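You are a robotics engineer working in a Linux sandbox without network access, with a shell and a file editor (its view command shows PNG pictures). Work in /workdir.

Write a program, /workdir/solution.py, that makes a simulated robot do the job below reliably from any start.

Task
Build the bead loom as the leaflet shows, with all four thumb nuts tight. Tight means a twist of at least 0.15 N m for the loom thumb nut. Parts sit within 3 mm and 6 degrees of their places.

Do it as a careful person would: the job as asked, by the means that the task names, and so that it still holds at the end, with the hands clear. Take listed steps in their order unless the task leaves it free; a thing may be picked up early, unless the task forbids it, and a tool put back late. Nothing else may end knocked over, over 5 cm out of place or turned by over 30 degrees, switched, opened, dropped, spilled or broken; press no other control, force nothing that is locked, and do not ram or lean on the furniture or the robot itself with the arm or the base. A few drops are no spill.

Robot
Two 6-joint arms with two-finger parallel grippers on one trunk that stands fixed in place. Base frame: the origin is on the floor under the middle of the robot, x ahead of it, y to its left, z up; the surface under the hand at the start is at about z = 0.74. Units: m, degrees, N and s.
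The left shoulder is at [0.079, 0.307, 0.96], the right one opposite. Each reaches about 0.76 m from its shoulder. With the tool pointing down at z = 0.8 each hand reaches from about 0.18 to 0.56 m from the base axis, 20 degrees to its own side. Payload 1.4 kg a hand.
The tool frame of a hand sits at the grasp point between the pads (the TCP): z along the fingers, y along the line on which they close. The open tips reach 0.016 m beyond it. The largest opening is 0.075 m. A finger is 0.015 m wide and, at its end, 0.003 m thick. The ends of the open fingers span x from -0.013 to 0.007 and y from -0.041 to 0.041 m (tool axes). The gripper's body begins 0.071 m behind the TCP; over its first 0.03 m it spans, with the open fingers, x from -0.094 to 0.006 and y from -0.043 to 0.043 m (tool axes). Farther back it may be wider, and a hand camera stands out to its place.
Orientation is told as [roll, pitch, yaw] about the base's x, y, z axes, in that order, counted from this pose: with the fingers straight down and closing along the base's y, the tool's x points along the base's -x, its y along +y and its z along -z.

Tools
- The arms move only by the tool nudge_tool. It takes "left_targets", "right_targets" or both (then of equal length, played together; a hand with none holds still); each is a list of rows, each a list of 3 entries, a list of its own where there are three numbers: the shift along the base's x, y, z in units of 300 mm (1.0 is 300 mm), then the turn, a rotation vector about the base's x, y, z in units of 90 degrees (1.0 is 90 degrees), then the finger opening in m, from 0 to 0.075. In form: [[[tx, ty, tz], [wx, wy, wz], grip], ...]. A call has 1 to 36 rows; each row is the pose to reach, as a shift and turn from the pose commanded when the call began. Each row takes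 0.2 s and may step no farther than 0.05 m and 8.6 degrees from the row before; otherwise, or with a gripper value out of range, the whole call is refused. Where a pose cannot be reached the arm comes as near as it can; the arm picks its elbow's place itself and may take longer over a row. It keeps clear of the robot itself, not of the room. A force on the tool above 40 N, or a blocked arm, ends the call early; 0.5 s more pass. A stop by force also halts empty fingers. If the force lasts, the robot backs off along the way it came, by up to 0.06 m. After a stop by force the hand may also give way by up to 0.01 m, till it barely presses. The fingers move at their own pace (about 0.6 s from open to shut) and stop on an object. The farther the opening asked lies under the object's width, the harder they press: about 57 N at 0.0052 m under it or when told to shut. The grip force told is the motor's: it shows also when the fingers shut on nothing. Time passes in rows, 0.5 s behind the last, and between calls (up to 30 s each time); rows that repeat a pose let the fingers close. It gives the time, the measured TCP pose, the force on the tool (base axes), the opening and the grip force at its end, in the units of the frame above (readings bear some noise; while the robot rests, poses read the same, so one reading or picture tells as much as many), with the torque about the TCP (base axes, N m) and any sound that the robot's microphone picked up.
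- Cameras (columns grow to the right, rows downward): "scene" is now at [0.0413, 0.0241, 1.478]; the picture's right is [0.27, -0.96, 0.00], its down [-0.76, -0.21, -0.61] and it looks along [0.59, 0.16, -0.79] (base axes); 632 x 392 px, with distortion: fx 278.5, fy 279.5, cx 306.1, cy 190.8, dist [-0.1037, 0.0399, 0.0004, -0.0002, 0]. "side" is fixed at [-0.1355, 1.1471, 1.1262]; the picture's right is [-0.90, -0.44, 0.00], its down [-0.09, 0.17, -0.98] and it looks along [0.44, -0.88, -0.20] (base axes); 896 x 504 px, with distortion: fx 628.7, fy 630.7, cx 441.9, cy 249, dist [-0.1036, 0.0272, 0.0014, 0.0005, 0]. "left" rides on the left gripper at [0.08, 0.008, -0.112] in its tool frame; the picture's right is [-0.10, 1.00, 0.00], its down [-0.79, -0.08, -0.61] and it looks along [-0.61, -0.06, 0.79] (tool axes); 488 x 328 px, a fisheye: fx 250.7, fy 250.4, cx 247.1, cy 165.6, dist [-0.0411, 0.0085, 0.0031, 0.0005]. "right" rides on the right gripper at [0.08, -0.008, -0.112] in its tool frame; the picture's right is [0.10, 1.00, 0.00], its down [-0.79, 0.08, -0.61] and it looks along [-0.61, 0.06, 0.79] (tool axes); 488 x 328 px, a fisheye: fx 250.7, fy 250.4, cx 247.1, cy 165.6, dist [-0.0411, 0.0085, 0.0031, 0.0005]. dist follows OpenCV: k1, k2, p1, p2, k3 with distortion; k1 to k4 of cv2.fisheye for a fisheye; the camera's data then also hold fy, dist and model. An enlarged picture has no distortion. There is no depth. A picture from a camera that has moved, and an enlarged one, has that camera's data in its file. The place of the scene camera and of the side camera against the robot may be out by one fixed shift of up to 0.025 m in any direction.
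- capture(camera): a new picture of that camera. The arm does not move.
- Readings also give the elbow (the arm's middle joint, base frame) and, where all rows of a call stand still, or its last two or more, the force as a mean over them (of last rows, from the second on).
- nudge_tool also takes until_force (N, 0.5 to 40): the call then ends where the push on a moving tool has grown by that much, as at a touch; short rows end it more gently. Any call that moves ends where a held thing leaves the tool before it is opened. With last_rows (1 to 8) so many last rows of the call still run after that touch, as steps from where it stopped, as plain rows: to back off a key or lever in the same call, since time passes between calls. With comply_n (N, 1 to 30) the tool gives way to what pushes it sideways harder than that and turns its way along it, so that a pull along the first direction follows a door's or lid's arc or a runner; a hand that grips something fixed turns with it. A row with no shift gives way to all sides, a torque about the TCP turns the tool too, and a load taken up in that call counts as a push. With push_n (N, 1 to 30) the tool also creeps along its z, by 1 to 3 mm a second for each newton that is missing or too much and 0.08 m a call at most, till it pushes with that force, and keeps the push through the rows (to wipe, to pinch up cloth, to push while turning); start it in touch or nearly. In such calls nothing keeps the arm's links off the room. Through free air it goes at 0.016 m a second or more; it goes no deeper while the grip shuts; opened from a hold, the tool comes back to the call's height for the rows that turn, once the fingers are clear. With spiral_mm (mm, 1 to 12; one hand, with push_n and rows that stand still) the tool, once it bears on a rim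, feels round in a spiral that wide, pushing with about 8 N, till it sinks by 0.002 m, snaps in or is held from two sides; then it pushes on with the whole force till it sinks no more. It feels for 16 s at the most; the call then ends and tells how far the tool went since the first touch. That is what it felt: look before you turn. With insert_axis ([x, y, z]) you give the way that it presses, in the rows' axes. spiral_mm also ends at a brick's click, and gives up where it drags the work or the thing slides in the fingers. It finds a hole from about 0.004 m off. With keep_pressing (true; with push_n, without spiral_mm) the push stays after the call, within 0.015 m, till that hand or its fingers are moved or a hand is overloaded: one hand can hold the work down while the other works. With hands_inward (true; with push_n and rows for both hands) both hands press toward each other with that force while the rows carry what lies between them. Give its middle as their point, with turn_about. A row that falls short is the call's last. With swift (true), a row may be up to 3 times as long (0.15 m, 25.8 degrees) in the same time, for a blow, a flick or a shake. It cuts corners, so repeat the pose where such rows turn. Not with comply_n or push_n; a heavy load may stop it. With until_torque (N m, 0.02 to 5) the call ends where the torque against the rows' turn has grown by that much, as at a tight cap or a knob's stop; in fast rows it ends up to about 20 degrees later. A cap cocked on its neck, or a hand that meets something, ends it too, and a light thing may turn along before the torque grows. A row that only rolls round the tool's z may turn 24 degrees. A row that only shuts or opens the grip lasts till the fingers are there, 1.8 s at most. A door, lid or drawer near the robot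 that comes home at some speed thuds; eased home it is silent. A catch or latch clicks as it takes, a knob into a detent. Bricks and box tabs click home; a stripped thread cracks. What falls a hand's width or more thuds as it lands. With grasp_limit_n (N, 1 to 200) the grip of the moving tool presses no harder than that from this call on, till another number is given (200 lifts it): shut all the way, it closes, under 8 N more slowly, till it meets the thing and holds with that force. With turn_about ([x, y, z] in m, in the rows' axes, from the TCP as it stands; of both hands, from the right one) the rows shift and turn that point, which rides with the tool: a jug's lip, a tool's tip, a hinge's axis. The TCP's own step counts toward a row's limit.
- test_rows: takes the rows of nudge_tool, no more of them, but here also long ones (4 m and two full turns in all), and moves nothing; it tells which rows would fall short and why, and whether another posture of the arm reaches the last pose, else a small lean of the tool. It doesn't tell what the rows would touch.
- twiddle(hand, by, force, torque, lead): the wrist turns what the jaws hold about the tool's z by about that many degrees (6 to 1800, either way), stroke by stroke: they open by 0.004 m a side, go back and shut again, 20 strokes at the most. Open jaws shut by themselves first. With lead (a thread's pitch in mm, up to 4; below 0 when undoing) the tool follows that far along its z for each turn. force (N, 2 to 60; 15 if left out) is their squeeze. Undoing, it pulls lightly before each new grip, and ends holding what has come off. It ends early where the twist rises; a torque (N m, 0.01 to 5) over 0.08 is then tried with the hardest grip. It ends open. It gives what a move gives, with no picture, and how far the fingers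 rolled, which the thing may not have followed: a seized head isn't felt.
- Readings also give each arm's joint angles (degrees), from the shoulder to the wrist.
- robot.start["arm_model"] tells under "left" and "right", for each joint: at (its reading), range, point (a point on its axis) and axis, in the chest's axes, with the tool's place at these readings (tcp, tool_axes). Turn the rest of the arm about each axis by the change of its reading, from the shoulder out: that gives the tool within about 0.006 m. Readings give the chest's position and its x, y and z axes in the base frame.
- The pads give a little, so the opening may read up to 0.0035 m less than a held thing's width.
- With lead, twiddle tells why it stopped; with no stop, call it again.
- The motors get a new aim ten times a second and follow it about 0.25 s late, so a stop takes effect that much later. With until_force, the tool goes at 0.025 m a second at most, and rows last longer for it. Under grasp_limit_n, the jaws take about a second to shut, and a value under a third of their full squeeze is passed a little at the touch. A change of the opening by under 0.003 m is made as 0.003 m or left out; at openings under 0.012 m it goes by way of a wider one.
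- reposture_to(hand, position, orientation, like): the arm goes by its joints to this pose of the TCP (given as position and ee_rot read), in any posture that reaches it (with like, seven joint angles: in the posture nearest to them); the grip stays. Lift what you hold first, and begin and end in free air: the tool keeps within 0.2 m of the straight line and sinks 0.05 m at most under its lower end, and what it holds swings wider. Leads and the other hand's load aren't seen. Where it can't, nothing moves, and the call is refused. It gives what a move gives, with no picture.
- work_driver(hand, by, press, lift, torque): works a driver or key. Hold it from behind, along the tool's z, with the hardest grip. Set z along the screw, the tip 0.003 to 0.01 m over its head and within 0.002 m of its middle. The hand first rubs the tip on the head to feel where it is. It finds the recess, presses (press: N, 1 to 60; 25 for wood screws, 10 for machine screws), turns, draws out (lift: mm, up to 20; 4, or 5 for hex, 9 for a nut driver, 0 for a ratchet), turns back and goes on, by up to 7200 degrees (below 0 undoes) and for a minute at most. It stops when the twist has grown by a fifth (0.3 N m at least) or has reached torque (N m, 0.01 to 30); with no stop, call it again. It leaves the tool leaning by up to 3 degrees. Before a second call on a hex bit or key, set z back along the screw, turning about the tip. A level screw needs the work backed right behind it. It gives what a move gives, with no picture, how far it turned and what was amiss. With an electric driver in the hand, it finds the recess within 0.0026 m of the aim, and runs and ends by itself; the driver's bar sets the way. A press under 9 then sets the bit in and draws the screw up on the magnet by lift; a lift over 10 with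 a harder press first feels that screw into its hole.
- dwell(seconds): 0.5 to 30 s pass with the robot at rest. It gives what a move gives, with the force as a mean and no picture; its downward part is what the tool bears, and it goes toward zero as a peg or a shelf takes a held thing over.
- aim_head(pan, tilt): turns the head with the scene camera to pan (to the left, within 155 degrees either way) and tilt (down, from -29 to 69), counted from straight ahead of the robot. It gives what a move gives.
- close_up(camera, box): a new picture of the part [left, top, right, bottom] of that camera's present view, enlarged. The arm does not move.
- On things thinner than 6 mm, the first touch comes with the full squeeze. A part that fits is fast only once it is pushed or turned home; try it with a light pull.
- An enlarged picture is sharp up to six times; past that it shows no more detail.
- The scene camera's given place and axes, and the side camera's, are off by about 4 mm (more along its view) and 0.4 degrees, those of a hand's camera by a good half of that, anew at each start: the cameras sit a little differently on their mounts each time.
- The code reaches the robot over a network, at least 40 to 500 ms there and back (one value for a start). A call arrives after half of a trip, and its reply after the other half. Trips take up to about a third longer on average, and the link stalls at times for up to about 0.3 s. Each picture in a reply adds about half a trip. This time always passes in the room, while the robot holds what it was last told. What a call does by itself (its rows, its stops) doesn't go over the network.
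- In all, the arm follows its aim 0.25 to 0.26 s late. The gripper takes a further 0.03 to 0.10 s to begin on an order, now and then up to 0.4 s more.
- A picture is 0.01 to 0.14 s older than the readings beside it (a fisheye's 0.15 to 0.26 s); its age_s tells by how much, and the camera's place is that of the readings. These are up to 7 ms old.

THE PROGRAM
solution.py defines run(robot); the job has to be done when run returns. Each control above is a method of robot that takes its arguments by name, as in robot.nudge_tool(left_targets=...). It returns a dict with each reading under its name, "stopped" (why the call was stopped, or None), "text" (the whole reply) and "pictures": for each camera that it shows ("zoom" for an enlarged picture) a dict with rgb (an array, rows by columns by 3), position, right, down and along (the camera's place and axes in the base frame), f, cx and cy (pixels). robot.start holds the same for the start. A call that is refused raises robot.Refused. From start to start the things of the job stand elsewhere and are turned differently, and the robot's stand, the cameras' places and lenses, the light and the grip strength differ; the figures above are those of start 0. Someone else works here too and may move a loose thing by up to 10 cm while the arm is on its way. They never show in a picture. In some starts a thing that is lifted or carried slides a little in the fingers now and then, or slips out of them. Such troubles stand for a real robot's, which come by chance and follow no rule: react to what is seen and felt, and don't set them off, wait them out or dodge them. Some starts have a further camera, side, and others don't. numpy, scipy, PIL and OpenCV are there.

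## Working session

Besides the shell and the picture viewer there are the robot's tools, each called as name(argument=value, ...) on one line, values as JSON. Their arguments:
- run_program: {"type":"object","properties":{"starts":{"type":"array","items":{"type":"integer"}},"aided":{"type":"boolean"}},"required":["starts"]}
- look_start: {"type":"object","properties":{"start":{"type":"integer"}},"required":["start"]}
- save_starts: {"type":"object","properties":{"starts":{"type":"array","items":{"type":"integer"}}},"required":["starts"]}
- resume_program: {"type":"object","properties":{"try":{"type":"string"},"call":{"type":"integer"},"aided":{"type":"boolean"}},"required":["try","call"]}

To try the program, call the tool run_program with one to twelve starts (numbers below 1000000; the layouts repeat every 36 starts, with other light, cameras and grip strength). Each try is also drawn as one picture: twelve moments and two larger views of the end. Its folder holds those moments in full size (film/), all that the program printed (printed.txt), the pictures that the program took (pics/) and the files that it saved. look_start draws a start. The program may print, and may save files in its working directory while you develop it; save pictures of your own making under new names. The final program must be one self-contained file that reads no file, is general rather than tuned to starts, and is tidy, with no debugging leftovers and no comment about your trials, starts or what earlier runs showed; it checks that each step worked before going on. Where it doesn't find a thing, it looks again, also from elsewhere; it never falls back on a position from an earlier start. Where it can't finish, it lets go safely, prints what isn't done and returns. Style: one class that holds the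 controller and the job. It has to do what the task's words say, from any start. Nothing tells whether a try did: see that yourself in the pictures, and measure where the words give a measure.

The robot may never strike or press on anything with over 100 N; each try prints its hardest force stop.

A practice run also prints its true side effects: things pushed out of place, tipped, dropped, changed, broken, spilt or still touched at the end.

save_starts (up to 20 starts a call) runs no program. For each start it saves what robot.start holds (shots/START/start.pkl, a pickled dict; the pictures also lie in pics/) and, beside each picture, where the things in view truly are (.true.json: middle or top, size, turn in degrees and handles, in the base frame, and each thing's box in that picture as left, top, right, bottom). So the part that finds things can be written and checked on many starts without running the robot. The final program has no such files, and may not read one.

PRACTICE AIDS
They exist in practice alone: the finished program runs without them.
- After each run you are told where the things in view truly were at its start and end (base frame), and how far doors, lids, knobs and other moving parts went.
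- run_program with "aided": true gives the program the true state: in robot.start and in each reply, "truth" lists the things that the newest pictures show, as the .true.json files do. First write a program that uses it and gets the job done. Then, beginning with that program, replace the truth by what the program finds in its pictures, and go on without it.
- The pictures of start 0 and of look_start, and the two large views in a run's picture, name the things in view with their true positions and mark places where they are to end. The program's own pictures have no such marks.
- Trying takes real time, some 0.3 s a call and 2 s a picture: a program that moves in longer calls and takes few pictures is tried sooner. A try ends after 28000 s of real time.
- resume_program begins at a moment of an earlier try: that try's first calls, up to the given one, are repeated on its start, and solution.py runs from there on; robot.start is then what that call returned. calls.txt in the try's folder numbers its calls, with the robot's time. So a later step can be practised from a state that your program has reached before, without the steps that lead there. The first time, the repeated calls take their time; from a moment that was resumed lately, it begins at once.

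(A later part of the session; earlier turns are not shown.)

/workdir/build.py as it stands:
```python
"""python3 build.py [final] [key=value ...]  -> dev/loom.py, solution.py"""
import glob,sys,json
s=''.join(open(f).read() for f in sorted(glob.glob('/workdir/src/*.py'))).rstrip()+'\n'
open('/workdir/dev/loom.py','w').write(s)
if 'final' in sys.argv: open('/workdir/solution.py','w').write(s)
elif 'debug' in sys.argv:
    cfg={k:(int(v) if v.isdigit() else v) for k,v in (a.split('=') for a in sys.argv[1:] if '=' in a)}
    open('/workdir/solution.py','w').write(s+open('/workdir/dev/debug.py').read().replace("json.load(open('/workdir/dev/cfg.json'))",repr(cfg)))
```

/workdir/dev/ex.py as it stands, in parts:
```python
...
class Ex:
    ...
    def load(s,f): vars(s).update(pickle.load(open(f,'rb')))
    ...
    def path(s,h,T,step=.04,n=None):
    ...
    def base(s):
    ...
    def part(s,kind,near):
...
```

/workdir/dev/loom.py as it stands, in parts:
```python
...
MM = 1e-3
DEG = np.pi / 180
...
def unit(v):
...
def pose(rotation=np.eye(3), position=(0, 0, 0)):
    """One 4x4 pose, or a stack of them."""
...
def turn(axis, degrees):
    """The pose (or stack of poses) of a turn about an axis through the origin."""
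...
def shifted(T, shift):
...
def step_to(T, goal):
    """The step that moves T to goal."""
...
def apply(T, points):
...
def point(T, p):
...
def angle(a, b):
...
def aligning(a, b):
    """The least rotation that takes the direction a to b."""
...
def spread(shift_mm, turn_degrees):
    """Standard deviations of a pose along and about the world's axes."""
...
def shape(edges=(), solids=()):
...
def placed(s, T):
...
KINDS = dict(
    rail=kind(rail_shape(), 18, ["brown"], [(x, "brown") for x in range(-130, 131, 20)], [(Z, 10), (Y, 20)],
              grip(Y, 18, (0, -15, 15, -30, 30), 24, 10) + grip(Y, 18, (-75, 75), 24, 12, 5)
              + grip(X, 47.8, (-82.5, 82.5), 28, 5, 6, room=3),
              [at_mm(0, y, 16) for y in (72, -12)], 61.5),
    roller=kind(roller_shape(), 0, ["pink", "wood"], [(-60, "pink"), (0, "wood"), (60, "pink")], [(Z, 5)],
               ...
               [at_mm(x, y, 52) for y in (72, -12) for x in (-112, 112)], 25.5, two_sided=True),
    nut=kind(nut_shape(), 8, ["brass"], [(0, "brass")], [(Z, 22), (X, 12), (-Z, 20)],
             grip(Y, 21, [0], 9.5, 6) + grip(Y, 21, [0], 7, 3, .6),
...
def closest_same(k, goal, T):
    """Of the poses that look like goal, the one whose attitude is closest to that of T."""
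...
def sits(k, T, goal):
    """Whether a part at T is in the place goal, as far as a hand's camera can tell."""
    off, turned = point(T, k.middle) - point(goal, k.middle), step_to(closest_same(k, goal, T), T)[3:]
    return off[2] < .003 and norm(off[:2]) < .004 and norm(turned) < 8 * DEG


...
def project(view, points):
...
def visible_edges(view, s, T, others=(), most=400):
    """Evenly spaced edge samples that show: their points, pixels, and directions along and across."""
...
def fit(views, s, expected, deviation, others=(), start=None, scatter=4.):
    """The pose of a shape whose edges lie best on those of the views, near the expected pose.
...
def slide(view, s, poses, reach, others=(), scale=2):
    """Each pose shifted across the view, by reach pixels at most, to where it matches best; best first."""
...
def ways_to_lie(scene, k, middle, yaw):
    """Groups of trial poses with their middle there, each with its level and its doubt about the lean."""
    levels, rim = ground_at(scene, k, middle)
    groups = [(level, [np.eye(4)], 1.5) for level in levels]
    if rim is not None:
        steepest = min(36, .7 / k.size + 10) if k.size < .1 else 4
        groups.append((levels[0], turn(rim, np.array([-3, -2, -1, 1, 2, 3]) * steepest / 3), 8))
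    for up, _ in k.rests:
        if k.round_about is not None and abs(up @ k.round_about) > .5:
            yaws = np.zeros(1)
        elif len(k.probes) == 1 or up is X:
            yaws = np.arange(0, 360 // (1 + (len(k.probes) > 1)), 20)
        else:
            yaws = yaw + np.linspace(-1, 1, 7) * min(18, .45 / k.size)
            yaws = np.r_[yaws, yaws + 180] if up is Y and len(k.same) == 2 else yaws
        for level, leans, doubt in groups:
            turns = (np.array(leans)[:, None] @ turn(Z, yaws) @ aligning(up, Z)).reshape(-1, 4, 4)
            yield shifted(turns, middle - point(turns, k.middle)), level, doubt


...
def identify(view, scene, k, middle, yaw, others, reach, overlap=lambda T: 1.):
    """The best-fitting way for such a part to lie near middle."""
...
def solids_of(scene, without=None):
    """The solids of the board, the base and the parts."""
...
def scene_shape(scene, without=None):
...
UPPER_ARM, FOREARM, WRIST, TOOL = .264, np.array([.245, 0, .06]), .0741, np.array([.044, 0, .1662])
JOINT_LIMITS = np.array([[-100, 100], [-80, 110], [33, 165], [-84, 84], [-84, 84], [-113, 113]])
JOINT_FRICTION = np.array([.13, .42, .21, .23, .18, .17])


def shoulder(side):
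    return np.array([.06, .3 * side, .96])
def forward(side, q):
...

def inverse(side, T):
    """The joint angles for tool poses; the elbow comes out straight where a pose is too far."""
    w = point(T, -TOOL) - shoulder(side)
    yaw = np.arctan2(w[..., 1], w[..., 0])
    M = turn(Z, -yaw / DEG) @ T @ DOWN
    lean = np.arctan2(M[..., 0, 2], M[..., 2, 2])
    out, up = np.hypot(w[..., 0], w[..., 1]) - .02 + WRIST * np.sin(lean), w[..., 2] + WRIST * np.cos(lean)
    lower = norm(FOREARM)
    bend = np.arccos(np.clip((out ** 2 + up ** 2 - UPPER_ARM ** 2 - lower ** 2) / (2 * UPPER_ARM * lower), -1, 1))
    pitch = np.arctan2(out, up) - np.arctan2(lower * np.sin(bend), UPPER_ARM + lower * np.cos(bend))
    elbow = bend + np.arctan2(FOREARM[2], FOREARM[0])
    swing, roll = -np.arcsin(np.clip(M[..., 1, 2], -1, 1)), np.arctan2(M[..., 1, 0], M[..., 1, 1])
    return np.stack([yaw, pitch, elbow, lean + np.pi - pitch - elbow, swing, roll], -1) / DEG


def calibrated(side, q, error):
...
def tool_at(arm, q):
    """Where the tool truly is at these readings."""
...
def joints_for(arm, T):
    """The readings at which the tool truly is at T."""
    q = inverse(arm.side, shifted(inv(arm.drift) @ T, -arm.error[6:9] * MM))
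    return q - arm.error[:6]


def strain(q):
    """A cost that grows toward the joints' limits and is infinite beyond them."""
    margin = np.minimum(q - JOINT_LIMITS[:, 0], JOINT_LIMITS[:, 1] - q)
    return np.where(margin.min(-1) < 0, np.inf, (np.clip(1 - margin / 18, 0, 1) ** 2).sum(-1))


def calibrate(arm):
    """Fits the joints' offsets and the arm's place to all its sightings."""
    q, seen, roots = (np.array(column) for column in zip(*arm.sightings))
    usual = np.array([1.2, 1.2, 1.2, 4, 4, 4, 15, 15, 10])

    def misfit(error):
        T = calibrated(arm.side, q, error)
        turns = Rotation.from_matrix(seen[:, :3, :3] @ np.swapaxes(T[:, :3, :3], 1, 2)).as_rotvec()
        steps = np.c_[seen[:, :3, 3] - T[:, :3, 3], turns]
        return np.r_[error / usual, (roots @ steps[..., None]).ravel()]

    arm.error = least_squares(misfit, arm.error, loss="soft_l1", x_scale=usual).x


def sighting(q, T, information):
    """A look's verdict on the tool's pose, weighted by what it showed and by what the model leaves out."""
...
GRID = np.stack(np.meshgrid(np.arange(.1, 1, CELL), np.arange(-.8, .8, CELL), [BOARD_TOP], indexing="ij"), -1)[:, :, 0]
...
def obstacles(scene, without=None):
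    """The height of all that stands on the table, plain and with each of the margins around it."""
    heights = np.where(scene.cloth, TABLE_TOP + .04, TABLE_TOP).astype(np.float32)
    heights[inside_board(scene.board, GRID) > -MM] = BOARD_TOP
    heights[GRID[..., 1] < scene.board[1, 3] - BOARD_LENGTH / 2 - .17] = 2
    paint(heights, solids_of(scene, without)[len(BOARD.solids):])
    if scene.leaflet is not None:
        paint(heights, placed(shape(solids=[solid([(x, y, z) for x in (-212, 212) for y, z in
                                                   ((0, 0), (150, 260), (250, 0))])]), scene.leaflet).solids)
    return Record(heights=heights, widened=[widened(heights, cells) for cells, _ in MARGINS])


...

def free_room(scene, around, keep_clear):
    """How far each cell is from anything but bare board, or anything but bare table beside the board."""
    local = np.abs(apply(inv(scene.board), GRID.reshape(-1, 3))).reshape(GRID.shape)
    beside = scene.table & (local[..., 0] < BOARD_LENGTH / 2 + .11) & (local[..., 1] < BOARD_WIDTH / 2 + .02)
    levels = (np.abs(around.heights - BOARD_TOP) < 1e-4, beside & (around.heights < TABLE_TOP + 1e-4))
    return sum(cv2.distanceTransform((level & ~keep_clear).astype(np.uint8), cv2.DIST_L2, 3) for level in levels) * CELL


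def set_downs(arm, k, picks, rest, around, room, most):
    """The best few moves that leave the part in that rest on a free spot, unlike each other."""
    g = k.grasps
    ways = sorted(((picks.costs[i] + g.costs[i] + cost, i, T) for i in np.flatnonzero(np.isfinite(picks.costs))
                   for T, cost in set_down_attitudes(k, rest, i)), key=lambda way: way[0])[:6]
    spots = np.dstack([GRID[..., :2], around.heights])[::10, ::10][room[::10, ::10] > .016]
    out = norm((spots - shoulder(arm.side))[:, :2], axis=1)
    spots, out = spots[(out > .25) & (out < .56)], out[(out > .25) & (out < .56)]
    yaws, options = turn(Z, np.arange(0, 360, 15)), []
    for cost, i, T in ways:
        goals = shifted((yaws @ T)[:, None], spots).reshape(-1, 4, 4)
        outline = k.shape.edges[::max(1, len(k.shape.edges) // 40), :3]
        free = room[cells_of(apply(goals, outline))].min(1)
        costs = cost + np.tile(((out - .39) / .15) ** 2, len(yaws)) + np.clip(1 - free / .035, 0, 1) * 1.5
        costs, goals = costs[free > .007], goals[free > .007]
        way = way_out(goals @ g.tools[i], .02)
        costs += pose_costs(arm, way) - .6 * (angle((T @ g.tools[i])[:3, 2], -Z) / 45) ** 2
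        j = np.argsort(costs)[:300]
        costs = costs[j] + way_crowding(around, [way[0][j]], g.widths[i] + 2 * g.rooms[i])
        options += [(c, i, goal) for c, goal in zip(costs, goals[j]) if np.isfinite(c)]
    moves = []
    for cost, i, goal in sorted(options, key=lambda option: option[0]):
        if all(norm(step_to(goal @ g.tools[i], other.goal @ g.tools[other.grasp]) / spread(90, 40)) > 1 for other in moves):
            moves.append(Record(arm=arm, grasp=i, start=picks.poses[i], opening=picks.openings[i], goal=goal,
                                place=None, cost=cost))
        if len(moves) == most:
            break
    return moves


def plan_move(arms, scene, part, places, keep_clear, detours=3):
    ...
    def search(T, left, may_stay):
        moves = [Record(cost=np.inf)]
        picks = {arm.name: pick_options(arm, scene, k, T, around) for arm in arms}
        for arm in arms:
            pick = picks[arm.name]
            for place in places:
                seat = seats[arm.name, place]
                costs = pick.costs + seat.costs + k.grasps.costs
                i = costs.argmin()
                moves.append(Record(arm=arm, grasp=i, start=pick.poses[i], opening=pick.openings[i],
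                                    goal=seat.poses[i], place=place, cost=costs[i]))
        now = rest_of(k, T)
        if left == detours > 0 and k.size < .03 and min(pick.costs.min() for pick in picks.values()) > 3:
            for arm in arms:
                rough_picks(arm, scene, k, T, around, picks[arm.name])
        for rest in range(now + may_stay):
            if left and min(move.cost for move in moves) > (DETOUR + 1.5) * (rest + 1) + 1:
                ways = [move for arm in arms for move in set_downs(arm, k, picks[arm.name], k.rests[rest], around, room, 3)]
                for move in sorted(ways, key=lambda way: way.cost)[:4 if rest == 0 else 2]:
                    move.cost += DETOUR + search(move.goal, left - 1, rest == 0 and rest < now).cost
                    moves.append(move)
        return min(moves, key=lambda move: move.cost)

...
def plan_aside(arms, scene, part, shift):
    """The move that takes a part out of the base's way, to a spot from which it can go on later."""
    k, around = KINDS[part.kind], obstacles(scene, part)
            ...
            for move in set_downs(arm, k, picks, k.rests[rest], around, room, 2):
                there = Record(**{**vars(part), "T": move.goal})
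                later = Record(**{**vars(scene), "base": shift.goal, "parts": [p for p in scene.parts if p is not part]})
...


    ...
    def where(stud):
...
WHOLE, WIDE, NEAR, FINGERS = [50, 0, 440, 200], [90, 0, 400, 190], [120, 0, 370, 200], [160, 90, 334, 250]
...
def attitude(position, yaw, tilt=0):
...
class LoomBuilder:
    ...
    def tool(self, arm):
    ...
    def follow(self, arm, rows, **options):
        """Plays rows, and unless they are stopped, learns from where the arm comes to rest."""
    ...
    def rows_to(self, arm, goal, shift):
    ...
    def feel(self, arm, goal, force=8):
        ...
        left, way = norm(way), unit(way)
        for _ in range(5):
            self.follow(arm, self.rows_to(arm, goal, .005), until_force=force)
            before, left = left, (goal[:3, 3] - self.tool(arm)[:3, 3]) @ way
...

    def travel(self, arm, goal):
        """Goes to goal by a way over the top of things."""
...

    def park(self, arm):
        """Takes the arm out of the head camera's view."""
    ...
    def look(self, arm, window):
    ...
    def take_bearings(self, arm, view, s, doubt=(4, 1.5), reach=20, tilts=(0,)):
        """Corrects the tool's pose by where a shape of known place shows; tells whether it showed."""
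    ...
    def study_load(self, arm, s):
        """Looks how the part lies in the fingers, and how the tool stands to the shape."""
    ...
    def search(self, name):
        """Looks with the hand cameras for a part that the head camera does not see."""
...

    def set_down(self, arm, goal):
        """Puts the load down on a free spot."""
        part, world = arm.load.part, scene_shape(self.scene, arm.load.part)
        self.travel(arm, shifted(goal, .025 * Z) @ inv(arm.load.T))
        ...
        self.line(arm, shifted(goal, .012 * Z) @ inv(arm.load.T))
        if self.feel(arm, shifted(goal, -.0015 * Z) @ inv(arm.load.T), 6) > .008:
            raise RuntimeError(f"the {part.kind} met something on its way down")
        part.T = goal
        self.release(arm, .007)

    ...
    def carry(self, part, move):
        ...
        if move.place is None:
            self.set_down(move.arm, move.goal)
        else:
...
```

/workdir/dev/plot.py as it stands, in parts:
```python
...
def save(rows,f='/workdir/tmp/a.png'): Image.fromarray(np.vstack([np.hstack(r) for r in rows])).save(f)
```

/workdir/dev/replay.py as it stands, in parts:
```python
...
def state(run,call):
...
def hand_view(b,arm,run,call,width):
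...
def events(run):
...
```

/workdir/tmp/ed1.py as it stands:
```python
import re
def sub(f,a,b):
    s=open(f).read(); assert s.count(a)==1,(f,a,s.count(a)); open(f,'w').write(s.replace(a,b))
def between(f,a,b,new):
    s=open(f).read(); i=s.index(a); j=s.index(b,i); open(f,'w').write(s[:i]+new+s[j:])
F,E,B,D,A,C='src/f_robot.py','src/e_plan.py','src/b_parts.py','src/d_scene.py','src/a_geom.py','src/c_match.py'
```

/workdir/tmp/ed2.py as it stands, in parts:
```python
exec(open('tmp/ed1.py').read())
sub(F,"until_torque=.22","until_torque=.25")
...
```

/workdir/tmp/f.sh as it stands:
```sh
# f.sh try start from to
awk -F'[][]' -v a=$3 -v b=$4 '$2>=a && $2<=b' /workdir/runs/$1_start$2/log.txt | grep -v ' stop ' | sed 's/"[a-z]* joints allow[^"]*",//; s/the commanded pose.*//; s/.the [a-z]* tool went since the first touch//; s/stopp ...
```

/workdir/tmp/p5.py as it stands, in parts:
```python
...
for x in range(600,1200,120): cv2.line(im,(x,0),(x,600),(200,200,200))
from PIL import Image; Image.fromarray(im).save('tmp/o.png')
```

```bash
cd /workdir; cp -r src tmp/src_c6; cat > tmp/e1.py <<'EOF'
exec(open('tmp/ed1.py').read())
# --- body plate, bend clamp
sub(E,'''JOINT_FRICTION = np.array([.13, .42, .21, .23, .18, .17])
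''','''JOINT_FRICTION = np.array([.13, .42, .21, .23, .18, .17])
PLINTH_FRONT, PLINTH_TOP = .157, .843  # the plate on which the arms stand
HAND_BALLS = np.array([(80, 0, -112, 33), (-56, 0, -60, 73), (-44, 0, -173, 42)]) * MM  # what has to keep off it
''')
sub(E,'''def inverse(side, T):
    """The joint angles for tool poses; the elbow comes out straight where a pose is too far."""''','''def inverse(side, T, least_bend=0):
    """The joint angles for tool poses; the tool falls short where the elbow would have to be straighter."""''')
sub(E,'''    bend = np.arccos(np.clip((out ** 2 + up ** 2 - UPPER_ARM ** 2 - lower ** 2) / (2 * UPPER_ARM * lower), -1, 1))
''','''    cosine = (out ** 2 + up ** 2 - UPPER_ARM ** 2 - lower ** 2) / (2 * UPPER_ARM * lower)
    bend = np.arccos(np.clip(cosine, -1, np.cos(least_bend * DEG)))
''')
sub(E,'''-arm.error[6:9] * MM))
    return q - arm.error[:6]''','''-arm.error[6:9] * MM), least_bend=17)
    return q - arm.error[:6]''')
between(E,'def strain(q):','def calibrate(','''def strain(q):
    """A cost that grows toward the joints' limits and the plinth, and is infinite beyond them."""
    balls = apply(forward(1, q), HAND_BALLS[:, :3])
    gaps = norm(np.maximum(balls[..., ::2] - [PLINTH_FRONT, PLINTH_TOP], 0), axis=-1) - HAND_BALLS[:, 3]
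    margin = np.concatenate([np.minimum(q - JOINT_LIMITS[:, 0], JOINT_LIMITS[:, 1] - q) / 18, gaps / .02], -1)
    return np.where(margin.min(-1) < 0, np.inf, (np.clip(1 - margin, 0, 1) ** 2).sum(-1))


''')
sub(E,'''    heights[GRID[..., 1] < scene.board''','''    heights[GRID[..., 0] < PLINTH_FRONT] = PLINTH_TOP
    heights[GRID[..., 1] < scene.board''')
# --- righted pose
sub(E,'''def free_room(''','''def righted(k, T, up):
    """The pose in which a part comes to rest when it is let go at a slight lean."""
    ups, points = (T @ k.same)[:, :3, :3] @ up, apply(T, k.shape.edges[:, :3])
    foot = points[points[:, 2].argmin()]
    return shifted(aligning(ups[ups[:, 2].argmax()], Z) @ shifted(T, -foot), foot)


def free_room(''')
sub(E,'''                                place=None, cost=cost))
        if len(moves) == most:''','''                                end=righted(k, goal, rest[0]), place=None, cost=cost))
        if len(moves) == most:''')
sub(E,"search(move.goal, left - 1,","search(move.end, left - 1,")
sub(E,'''"T": move.goal})''','''"T": move.end})''')
sub(F,'''    def set_down(self, arm, goal):
        """Puts the load down on a free spot."""
''','''    def set_down(self, arm, goal, end):
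        """Puts the load down on a free spot, where it settles from the pose goal into the pose end."""
''')
sub(F,'''shifted(goal, -.0015 * Z) @ inv(arm.load.T), 6) > .008:''','''shifted(goal, -.0015 * Z) @ inv(arm.load.T), 7) > .008:''')
sub(F,"        part.T = goal\n","        part.T = end\n")
sub(F,"self.set_down(move.arm, move.goal)","self.set_down(move.arm, move.goal, move.end)")
# --- nut rests
sub(B,"[(Z, 22), (X, 12), (-Z, 20)]","[(Z, 22), (unit(X + Z), 0), (X, 12), (-Z, 20)]")
sub(D,"abs(up @ k.round_about) > .5","abs(up @ k.round_about) > .9")
sub(B,"return off[2] < .003 and norm(off[:2]) < .004 and","return off[2] < np.clip(k.entry / 4, .0036, .006) and norm(off[:2]) < .0045 and")
# --- feel
between(F,'        for _ in range(5):\n            self.follow(arm, self.rows_to(arm, goal, .005)','    def travel','''        stalls = 0
        for _ in range(6):
            self.follow(arm, self.rows_to(arm, goal, .005), until_force=force)
            before, left = left, (goal[:3, 3] - self.tool(arm)[:3, 3]) @ way
            stalls += before - left < .001
            if left < .004 or stalls > 1:
                break
            goal = shifted(self.tool(arm), left * way)
        return left

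''')
EOF
python3 tmp/e1.py; python3 build.py; cat > tmp/t1.py <<'EOF'
import sys;sys.path.insert(0,'dev')
from loom import *
np.set_printoptions(precision=0,suppress=True,linewidth=200)
for y in (-.03,.08):
  for side in (1,-1):
    for x, out, z, yaw, tilt in ((.46, .08, .93, -25, 15), (.46, .14, .9, -85, 0),(.42,.14,.89,-85,0), (.43, .2, .9, 55, 0),(.54, .12, .89, -15, 38), (.42, 0, .89, -20, 5)):
        q=inverse(side,attitude([x, y + side * out, z], side * yaw, tilt));print(y,side,x,out,q,strain(q).round(1))
for x, out, yaw, lean in ((.57, .14, -80, 25), (.44, .14, -80, 0), (.55, .3, 80, 20), (.3, .2, -60, 0), (.36, .34, 60, 0)):
    q=inverse(1,shifted(turn(Y, -lean) @ attitude([0, 0, 0], yaw), [x, out, .93]));print(q,strain(q).round(1))
EOF
python3 tmp/t1.py
```

```text
-0.03 1 0.46 0.08 [-32.  43.  56.  66.   2.   7.] 0.0
-0.03 1 0.46 0.14 [-30.  47.  56.  77.  -0. -55.] 0.3
-0.03 1 0.42 0.14 [-33.  38.  74.  68.  -0. -52.] 0.0
-0.03 1 0.43 0.2 [-13.  32.  82.  66.  -0.  68.] 0.0
-0.03 1 0.54 0.12 [-25.  35.  85.  22.   6.   8.] 0.0
-0.03 1 0.42 0 [-41.  71.  14.  91.   2.  21.] inf
-0.03 -1 0.46 0.08 [25. 35. 70. 61. -0. -0.] 0.0
-0.03 -1 0.46 0.14 [23. 40. 69. 71. -0. 62.] 0.1
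-0.03 -1 0.42 0.14 [26. 31. 85. 64. -0. 59.] 0.0
-0.03 -1 0.43 0.2 [  5.  29.  86.  65.  -0. -60.] 0.0
-0.03 -1 0.54 0.12 [18. 30. 93. 19. -2. -2.] 0.0
-0.03 -1 0.42 0 [ 36.  49.  54.  72.  -1. -16.] 0.1
0.08 1 0.46 0.08 [-19.  30.  77.  58.  -1.  -6.] 0.0
0.08 1 0.46 0.14 [-17.  35.  76.  68.  -0. -68.] 0.0
0.08 1 0.42 0.14 [-19.  27.  91.  61.  -0. -66.] 0.0
0.08 1 0.43 0.2 [ 2. 29. 86. 65. -0. 53.] 0.0
0.08 1 0.54 0.12 [-11.  27.  97.  18.  -2.  -3.] 0.0
0.08 1 0.42 0 [-31.  41.  69.  65.   1.  11.] 0.0
0.08 -1 0.46 0.08 [ 37.  55.  35.  76.  -3. -11.] 1.1
0.08 -1 0.46 0.14 [35. 58. 36. 86. -0. 50.] inf
0.08 -1 0.42 0.14 [38. 46. 61. 73. -0. 47.] 0.2
0.08 -1 0.43 0.2 [ 20.  35.  77.  68.  -0. -75.] 0.0
0.08 -1 0.54 0.12 [ 30.  40.  76.  27.  -9. -12.] 0.0
0.08 -1 0.42 0 [ 45.  72.  14.  90.  -2. -25.] inf
[-24.  46.  56.  55.  10. -58.] 0.0
[-28.  39.  64.  77.  -0. -52.] 0.4
[ 6. 34. 75. 51. -2. 75.] 0.0
[-28.   6. 109.  64.  -0. -32.] 0.0
[ 14.  14. 100.  66.  -0.  46.] 0.0
```

```bash
cd /workdir; cat dev/replay.py; cat tmp/m6.py; ls runs/024_start3 | grep state | head -50 | tr '\n' ' '; du -sh runs; df -h /workdir | tail -1
```

```text
from dbg import *
import pickle,glob,json,re
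def picture(run,call):
    calls=[int(l.split()[0]) for l in open(f'/workdir/runs/{run}/calls.txt') if 'close_up' in l]
    f=sorted(glob.glob(f'/workdir/runs/{run}/pics/*_zoom.png'),key=lambda f:int(f.split('/')[-1].split('_')[0]))[calls.index(call)]
    p=json.load(open(f[:-3]+'json'));p['rgb']=np.array(Image.open(f).convert('RGB'));return p
def state(run,call):
    n=max(c for c in (int(re.search(r'state(\d+)',f).group(1)) for f in glob.glob(f'/workdir/runs/{run}/state*.pkl')) if c<=call)
    b=LoomBuilder.__new__(LoomBuilder);vars(b).update(pickle.load(open(f'/workdir/runs/{run}/state{n}.pkl','rb')));return b
def hand_view(b,arm,run,call,width):
    b.zoom=lambda c,w: picture(run,call);b.reading={arm.name+'_grip_width':width};return b.look(arm,None)
def events(run):
    for l in open(f'/workdir/runs/{run}/log.txt'):
        m=re.match(r'\[(\d+)\]\s+(\S+)(.*)',l)
        if m: yield int(m.group(1)),m.group(2),m.group(3)
def tiles(run,call):
    return [picture(run,c) for c in range(call-5,call+1)]
import sys,glob,re,numpy as np,collections
st=collections.defaultdict(list)
for d in sorted(glob.glob('runs/02[04]_start*')+glob.glob('runs/019_start*')):
    k=None;prev=None
    for l in open(d+'/log.txt'):
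        m=re.match(r'\[(\d+)\]\s+(\S+)(.*)',l)
        if not m: continue
        c,w,rest=m.groups()
        if w=='CARRY': k=rest.split()[0];held=False
        if w in('TIGHTEN','BASE'): k=None
        if w=='shut': held=True
        if k and (w=='near' or w=='held' and held): st[w,k].append((float(rest.split()[0][1:]),d[5:8]+'/'+d.split('start')[1]+':'+c))
for key in sorted(st):
    a=sorted(st[key]);s=np.array([x[0] for x in a]);print(key,len(a),np.percentile(s,[5,25,50]).round(2),' '.join(f'{x[0]}@{x[1]}' for x in a if x[0]<.4 and x[0]>.2)[:420])
state1007.pkl state1043.pkl state1061.pkl state168.pkl state198.pkl state237.pkl state268.pkl state300.pkl state325.pkl state351.pkl state36.pkl state378.pkl state406.pkl state431.pkl state457.pkl state483.pkl state551.pkl state57.pkl state607.pkl state679.pkl state695.pkl state79.pkl state793.pkl state820.pkl state840.pkl state863.pkl state935.pkl state971.pkl 3.4G	runs
/dev/vda        252G  5.2G   76G   7% /
```

```bash
cd /workdir; cat > tmp/e2.py <<'EOF'
exec(open('tmp/ed1.py').read())
between(F,'    def take_bearings(','    def study_load(','''    def take_bearings(self, arm, view, s, rough=False):
        """Corrects the tool's pose by where a shape of known place shows; tells whether it showed."""
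        tool, screens = tool_at(arm, view.q), self.screens(arm, view)
        pivot = pose(position=tool[:3, 3])
        s = placed(s, inv(pivot))

        def attempt(deviation, reach, trials):
            starts = [pivot] + [T for _, T in slide(view, s, trials, reach, screens)[:3]]
            found = max((fit([view], s, pivot, deviation, screens, T) for T in starts), key=lambda result: result.gain)
            found.information -= np.diag(deviation ** -2.)
            return found

        found = attempt(spread(4, 1.5), 20, [pivot])
        if rough or found.score < .4:
            tilts = (-4, 0, 4)
            trials = [shifted(pivot, depth * view.T[:3, 2]) @ turn(X, a) @ turn(Y, b) @ turn(Z, c)
                      for a in tilts for b in tilts for c in tilts for depth in (-.015, 0, .015)]
            wide = attempt(spread(20, 4), 60, trials)
            found = wide if wide.score > found.score + .06 * (not rough) else found
        if found.score < .22:
            return False
        tool = pivot @ inv(found.T) @ tool
        arm.sightings.append(sighting(view.q, tool, found.information))
        calibrate(arm)
        arm.drift = tool @ inv(calibrated(arm.side, view.q, arm.error))
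        view.T = tool @ arm.mount
        return True

    def find_near(self, arm, view, part):
        """The part's pose in a hand camera's view, if it lies much as expected; else notes how it does lie."""
        k, others = KINDS[part.kind], solids_of(self.scene, part) + self.screens(arm, view)
        starts = [part.T, slide(view, k.shape, [part.T], 24, others)[0][1]]
        found = max((fit([view], k.shape, part.T, spread((3, 3, 1.2), (2.5, 2.5, 4)), others, T) for T in starts),
                    key=lambda result: result.gain)
        yaw = np.arctan2(part.T[1, 0], part.T[0, 0]) / DEG
        other = identify(view, self.scene, k, point(part.T, k.middle), yaw, others, 30)
        self.last_near = found, other
        if other.score > max(.38, found.score + .04):
            found = other
        if found.score > .3:
            distance, turned = apart(k, found.T, part.T)
            if distance < .009 and turned < 12:
                return closest_same(k, found.T, part.T)
        if found.score > .38:
            part.T, part.score, part.merit = found.T, 0, 1
        else:
            part.misses += 1
        raise RuntimeError(f"the {part.kind} does not lie as it was seen")

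''')
between(B,'def sits(','def rest_of','''def apart(k, T, goal):
    """How far the middle of a part at T is from where it would be at goal, and how far it is turned from it."""
    return norm(point(T, k.middle) - point(goal, k.middle)), norm(step_to(closest_same(k, goal, T), T)[3:]) / DEG


def sits(k, T, goal):
    """Whether a part at T is so far into the place goal that it will drop the rest of the way."""
    off = point(T, k.middle) - point(goal, k.middle)
    return off[2] < np.clip(k.entry / 4, .0036, .006) and norm(off[:2]) < .0045 and apart(k, T, goal)[1] < 8


''')
between(F,'        y = self.scene.base[1, 3]\n','        self.park(arm)\n        if len(arm.sightings) < 3','''        y = max(arm.side * self.scene.base[1, 3], 0)
        for x, out, z, yaw, tilt in ((.46, .08, .93, -25, 15), (.43, .14, .89, -85, 0), (.43, .2, .9, 55, 0),
                                     (.54, .12, .89, -15, 38), (.4, .02, .89, -20, 5)):
            self.travel(arm, attitude([x, arm.side * (y + out), z], arm.side * yaw, tilt))
            self.take_bearings(arm, self.look(arm, WIDE), scene_shape(self.scene), rough=True)
''')
EOF
python3 tmp/e2.py; python3 build.py; cat > tmp/r1.py <<'EOF'
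import sys;sys.path.insert(0,'dev')
from replay import *
import time
np.set_printoptions(precision=0,suppress=True,linewidth=200)
for run in sys.argv[1:]:
    ev=list(events(run))
    for i,(c,w,rest) in enumerate(ev):
        if w=='CARRY': carry=rest
        if w!='near': continue
        b=state(run,c);kind_=carry.split()[0];pos=np.array(re.search(r'\[(.*?)\]',carry).group(1).split(),float)/1000
        parts=[p for p in b.scene.parts if p.kind==kind_ and norm(p.T[:3,3]-pos)<.001]
        if not parts: continue
        arm=b.arms[' right ' in carry];arm.drift=np.eye(4);k=KINDS[kind_]
        v=hand_view(b,arm,run,c,.04);T0=parts[0].T
        t=time.time();b.take_bearings(arm,v,scene_shape(b.scene));t1=time.time()
        try: b.find_near(arm,v,parts[0]);ok='ok'
        except RuntimeError: ok='NO'
        f,o=b.last_near;d=apart(k,o.T,f.T);d0=apart(k,f.T,T0)
        flag=ok=='NO' or d[0]>.002 or d[1]>6
        if flag: print(run,c,kind_,ok,'was',rest.split()[0],'exp %.2f g%.0f (%.0fmm %.0fdeg) alt %.2f g%.0f apart %.0fmm %.0fdeg'%(f.score,f.gain,d0[0]*1000,d0[1],o.score,o.gain,d[0]*1000,d[1]),'t %.1f %.1f'%(t1-t,time.time()-t1),flush=True)
EOF
export OMP_NUM_THREADS=1 OPENBLAS_NUM_THREADS=1; (python3 tmp/r1.py 024_start{3,4,5,8} > tmp/o1.txt 2>&1 &) ; python3 tmp/r1.py 024_start{9,13,16,19}; sleep 20; cat tmp/o1.txt
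```

```text
024_start9 38 dish NO was s0.57 exp 0.57 g19 (1mm 2deg) alt 0.62 g14 apart 1mm 177deg t 0.2 0.6
024_start19 669 nut ok was s0.54 exp 0.55 g11 (1mm 0deg) alt 0.54 g11 apart 1mm 10deg t 0.2 0.7
024_start19 729 nut NO was s0.16 exp 0.05 g0 (1mm 0deg) alt 0.15 g3 apart 25mm 99deg t 1.7 0.8
024_start19 739 nut NO was s0.16 exp 0.05 g-0 (1mm 0deg) alt 0.13 g3 apart 32mm 120deg t 1.9 0.6
024_start3 697 nut ok was s0.42 exp 0.42 g7 (1mm 1deg) alt 0.43 g7 apart 2mm 44deg t 0.2 0.2
024_start3 795 nut ok was s0.35 exp 0.35 g3 (2mm 1deg) alt 0.33 g6 apart 3mm 91deg t 0.2 0.2
024_start3 822 nut ok was s0.39 exp 0.39 g7 (2mm 1deg) alt 0.43 g8 apart 1mm 7deg t 0.2 0.9
024_start3 842 nut ok was s0.58 exp 0.58 g10 (1mm 1deg) alt 0.61 g11 apart 2mm 10deg t 0.2 0.2
024_start5 217 roller NO was s0.18 exp 0.07 g2 (4mm 0deg) alt 0.18 g12 apart 27mm 3deg t 1.5 0.2
024_start5 863 nut NO was s0.51 exp 0.51 g6 (1mm 0deg) alt 0.65 g10 apart 2mm 180deg t 0.2 0.2
024_start5 909 nut NO was s0.44 exp 0.44 g5 (2mm 1deg) alt 0.63 g12 apart 2mm 22deg t 0.3 0.2
024_start5 1000 nut NO was s0.57 exp 0.58 g9 (2mm 0deg) alt 0.63 g14 apart 2mm 22deg t 0.2 0.2
024_start5 1094 nut NO was s0.38 exp 0.38 g5 (1mm 1deg) alt 0.53 g11 apart 2mm 22deg t 0.3 0.2
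024_start5 1186 nut NO was s0.54 exp 0.54 g8 (3mm 2deg) alt 0.66 g14 apart 2mm 20deg t 0.3 0.2
024_start8 90 nut ok was s0.56 exp 0.56 g13 (0mm 1deg) alt 0.58 g14 apart 2mm 8deg t 0.3 0.9
024_start8 495 block ok was s0.34 exp 0.34 g8 (0mm 1deg) alt 0.26 g6 apart 22mm 22deg t 0.2 0.3
```

```bash
cd /workdir; cat dev/dbg.py | head -40; bash tmp/f.sh 024 5 855 912 200 | grep -v settle; cat > tmp/r2.py <<'EOF'
import sys;sys.path.insert(0,'dev')
from replay import *
ims=[]
for a in sys.argv[1:]:
    run,c=a.split(':');c=int(c)
    carry=[rest for cc,w,rest in events(run) if w=='CARRY' and cc<c][-1]
    b=state(run,c);kind_=carry.split()[0];pos=np.array(re.search(r'\[(.*?)\]',carry).group(1).split(),float)/1000
    parts=[p for p in b.scene.parts if p.kind==kind_ and norm(p.T[:3,3]-pos)<.001]
    arm=b.arms[' right ' in carry];arm.drift=np.eye(4);k=KINDS[kind_]
    v=hand_view(b,arm,run,c,.04);b.take_bearings(arm,v,scene_shape(b.scene))
    try: b.find_near(arm,v,parts[0])
    except RuntimeError: pass
    u=project(v,point(b.last_near[0].T,k.middle)).astype(int);r=70;row=[]
    for f in (None,*b.last_near):
        im=cv2.resize(v.rgb[max(0,u[1]-r):u[1]+r,u[0]-r:u[0]+r],(280,280),interpolation=cv2.INTER_CUBIC)
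        if f:
            for p in visible_edges(v,k.shape,f.T,[]).pixels: cv2.circle(im,tuple(((p-u+r+.5)*2).astype(int).tolist()),1,(0,255,0),-1)
            cv2.putText(im,'%.2f %.1f up%.0f'%(f.score,f.gain,angle(f.T[:3,2],Z)),(5,20),0,.6,(255,0,0),2)
        row.append(im)
    ims.append(np.vstack(row))
Image.fromarray(np.hstack(ims)).save('tmp/o.png')
EOF
python3 tmp/r2.py 024_start3:697 024_start3:795 024_start3:822 024_start5:863 024_start9:38
```

```text
import sys;sys.path.insert(0,'/workdir/dev');sys.path.insert(0,'/workdir/tmp')
from loom import *
from PIL import Image
np.set_printoptions(precision=2,suppress=True,linewidth=200)
NAMES={'loom base':'base','side rail':'rail','bearing block':'block','loom thumb nut':'nut','warp roller':'roller','spring comb':'comb','seed bead dish':'dish','thread spool':'spool'}
def d6(A,B): return step_to(B,A)/spread(1,1)
def true_pose(t):
    k=NAMES[t['name']]
    return shifted(turn(Z,t['yaw']+90*(k in('roller','comb'))),t['centre'][:2]+[t['centre'][2] if k=='roller' else t['foot_top_z'][0]])
def draw(view,items,others=(),k=1,col=(0,255,0)):
    im=cv2.resize(view.rgb,None,fx=k,fy=k,interpolation=cv2.INTER_CUBIC)
    for s,T in items:
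        for u in visible_edges(view,s,T,others).pixels: cv2.circle(im,tuple(np.rint(((u+.5)*k-.5)*8).astype(int)),5,col,-1,cv2.LINE_AA,3)
    return im
def pview(p): return make_view(p['rgb'],p['f'],(p['cx'],p['cy']),camera_pose(p))
[861] SURVEY t 1633 16 base [467.4 65.2 747.9] [-0.9 -0.1 89.9] gone [] new []
[861] CARRY nut [494.3 503. 754. ] -> [473.1 296. 760.8] left cost 11.2 tilt 40 grasp [-8.8 0. -5.8] q [44. 60. 82. 38. -40. 92.] [-10. 31. 134. -26. 30. 29.]
[863] held s0.60 n55 [0.1 -0. -0.6 0. 0. 0. ]
[863] world s0.51 n301 [0.6 -3.6 -2.2 0.1 0.3 -0.3]
[863] near s0.51 n59 [-0.1 0.8 -0.2 -0. 0.1 0. ]
[865] feel 2.8 [0.7 0.8 2.8 -0.1 -0.1 -0.1] [-1.2, -0.5, 1.7]
[870] shut [0.0189]
[873] held s0.46 n62 [-1. -0.1 -0.1 0. -0.1 0. ]
[873] world s0.55 n204 [-2. 2.7 0.1 -0.1 0.3 0.3]
[875] feel 0.2 [3. -1. 0.7 0.1 -0.5 0.1] [0.0, 1.0, 0.5]
[885] SURVEY t 1677 16 base [467.4 65.2 747.8] [-0.9 -0.1 89.9] gone [] new []
[885] CARRY nut [473.1 296. 760.8] -> [478.5 302.6 752.4] left cost 6.2 tilt 21 grasp [-14.4 0. 11.8] q [10. 63. 61. 67. -19. 17.] [16. 39. 115. 10. -51. -67.]
[887] world s0.53 n279 [-1.9 -0.5 0.5 0.5 0.9 -0.1]
[887] near s0.45 n44 [1.2 -2. 0.2 0.3 -0.5 0.4]
[890] feel -0.2 [-1.2 -1.3 0. -0.2 0.2 0.1] [-4.0, -0.7, 1.3]
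[892] shut [0.0189]
[895] held s0.39 n57 [-0.8 -0.1 -0.1 0.1 -0. -0. ]
[895] world s0.44 n150 [0.5 1.4 -2.4 -0.2 -0. -0. ]
[897] feel 2.3 [-0.5 0.8 2.4 -0.1 0.1 0. ] [-0.3, -0.2, 1.4]
[907] SURVEY t 1715 16 base [467.5 65.2 747.8] [-0.9 -0.1 89.9] gone [] new []
[907] CARRY nut [478.5 302.6 752.4] -> 1 left cost 0.1 tilt 13 grasp [-3.3 0. 19.6] q [-8. 57. 71. 59. 11. -36.] [-25. 26. 106. 49. -10. -94.]
[909] world s0.49 n213 [-0.3 0.6 0.7 0.8 0.4 -0.3]
[909] near s0.44 n57 [0.1 1.8 -0.2 -0.2 0.3 0.4]
[912] feel -2.3 [-1.5 0.2 -2.5 0.1 0.3 0.1] [1.2, -0.5, 0.2]
```

View /workdir/tmp/o.png

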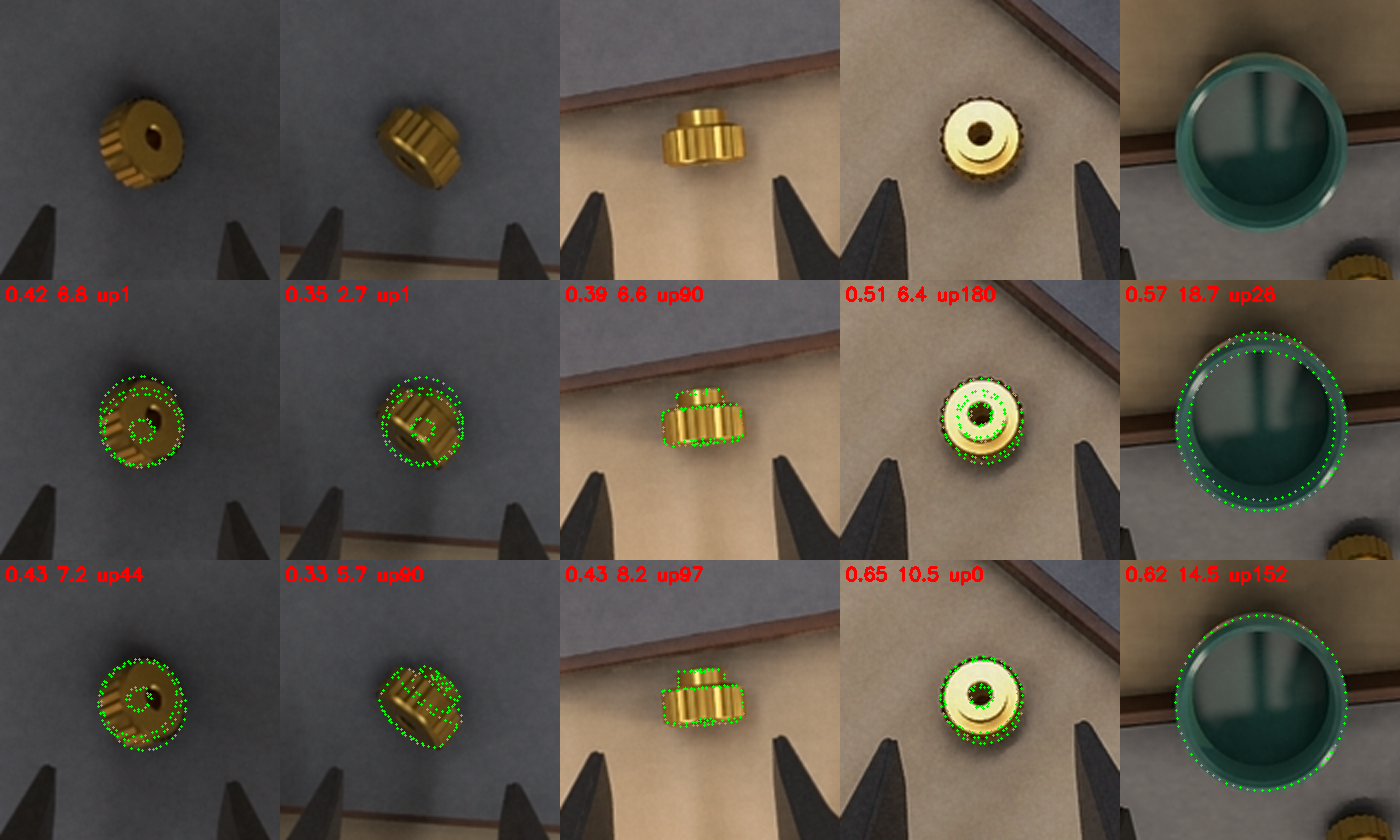

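```bash
cd /workdir; cat > tmp/r3.py <<'EOF'
"""collect near views into a pickle"""
import sys;sys.path.insert(0,'dev')
from replay import *
out=[]
for run in sorted(d[5:] for t in sys.argv[2].split(',') for d in glob.glob(f'runs/{t}_start*')):
    for c,w,rest in list(events(run)):
        if w=='CARRY': carry=rest
        if w!='near' or carry.split()[0] not in ('nut','dish','spool','block'): continue
        try: b=state(run,c)
        except Exception: continue
        kind_=carry.split()[0];pos=np.array(re.search(r'\[(.*?)\]',carry).group(1).split(),float)/1000
        parts=[p for p in b.scene.parts if p.kind==kind_ and norm(p.T[:3,3]-pos)<.001]
        if not parts or kind_=='block' and np.random.rand()<.6: continue
        arm=b.arms[' right ' in carry];arm.drift=np.eye(4)
        v=hand_view(b,arm,run,c,{'nut':.035,'dish':.058,'spool':.044,'block':.032}[kind_])
        if not b.take_bearings(arm,v,scene_shape(b.scene)): continue
        S=Record(**{n:getattr(b.scene,n) for n in('board','base','parts')})
        out.append(Record(name=f'{run}:{c}',kind=kind_,rgb=v.rgb,f=v.f,centre=v.centre,T=v.T,scene=S,part=parts[0],screens=b.screens(arm,v)))
pickle.dump(out,open(sys.argv[1],'wb'));print(len(out))
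EOF
export OMP_NUM_THREADS=1 OPENBLAS_NUM_THREADS=1; ls -d runs/01[5-9]* runs/02[0-4]* | tr '\n' ' '; (python3 tmp/r3.py tmp/nearA.pkl 024 &) ; python3 tmp/r3.py tmp/nearB.pkl 019,020; sleep 15; ls -la tmp/near?.pkl
```

```text
runs/015_start0 runs/016_start0 runs/017_start0 runs/018_start0 runs/019_start0 runs/019_start2 runs/019_start3 runs/019_start5 runs/020_start0 runs/020_start1 runs/020_start3 runs/020_start4 runs/020_start5 runs/020_start6 runs/020_start7 runs/020_start8 runs/021_start0 runs/021_start5 runs/022_start0 runs/023_start1 runs/023_start5 runs/024_start13 runs/024_start16 runs/024_start19 runs/024_start3 runs/024_start4 runs/024_start5 runs/024_start8 runs/024_start9 80
97
-rw-r--r-- 1 agent agent 57621013 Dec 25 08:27 tmp/nearA.pkl
-rw-r--r-- 1 agent agent 69868922 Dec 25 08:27 tmp/nearB.pkl
```

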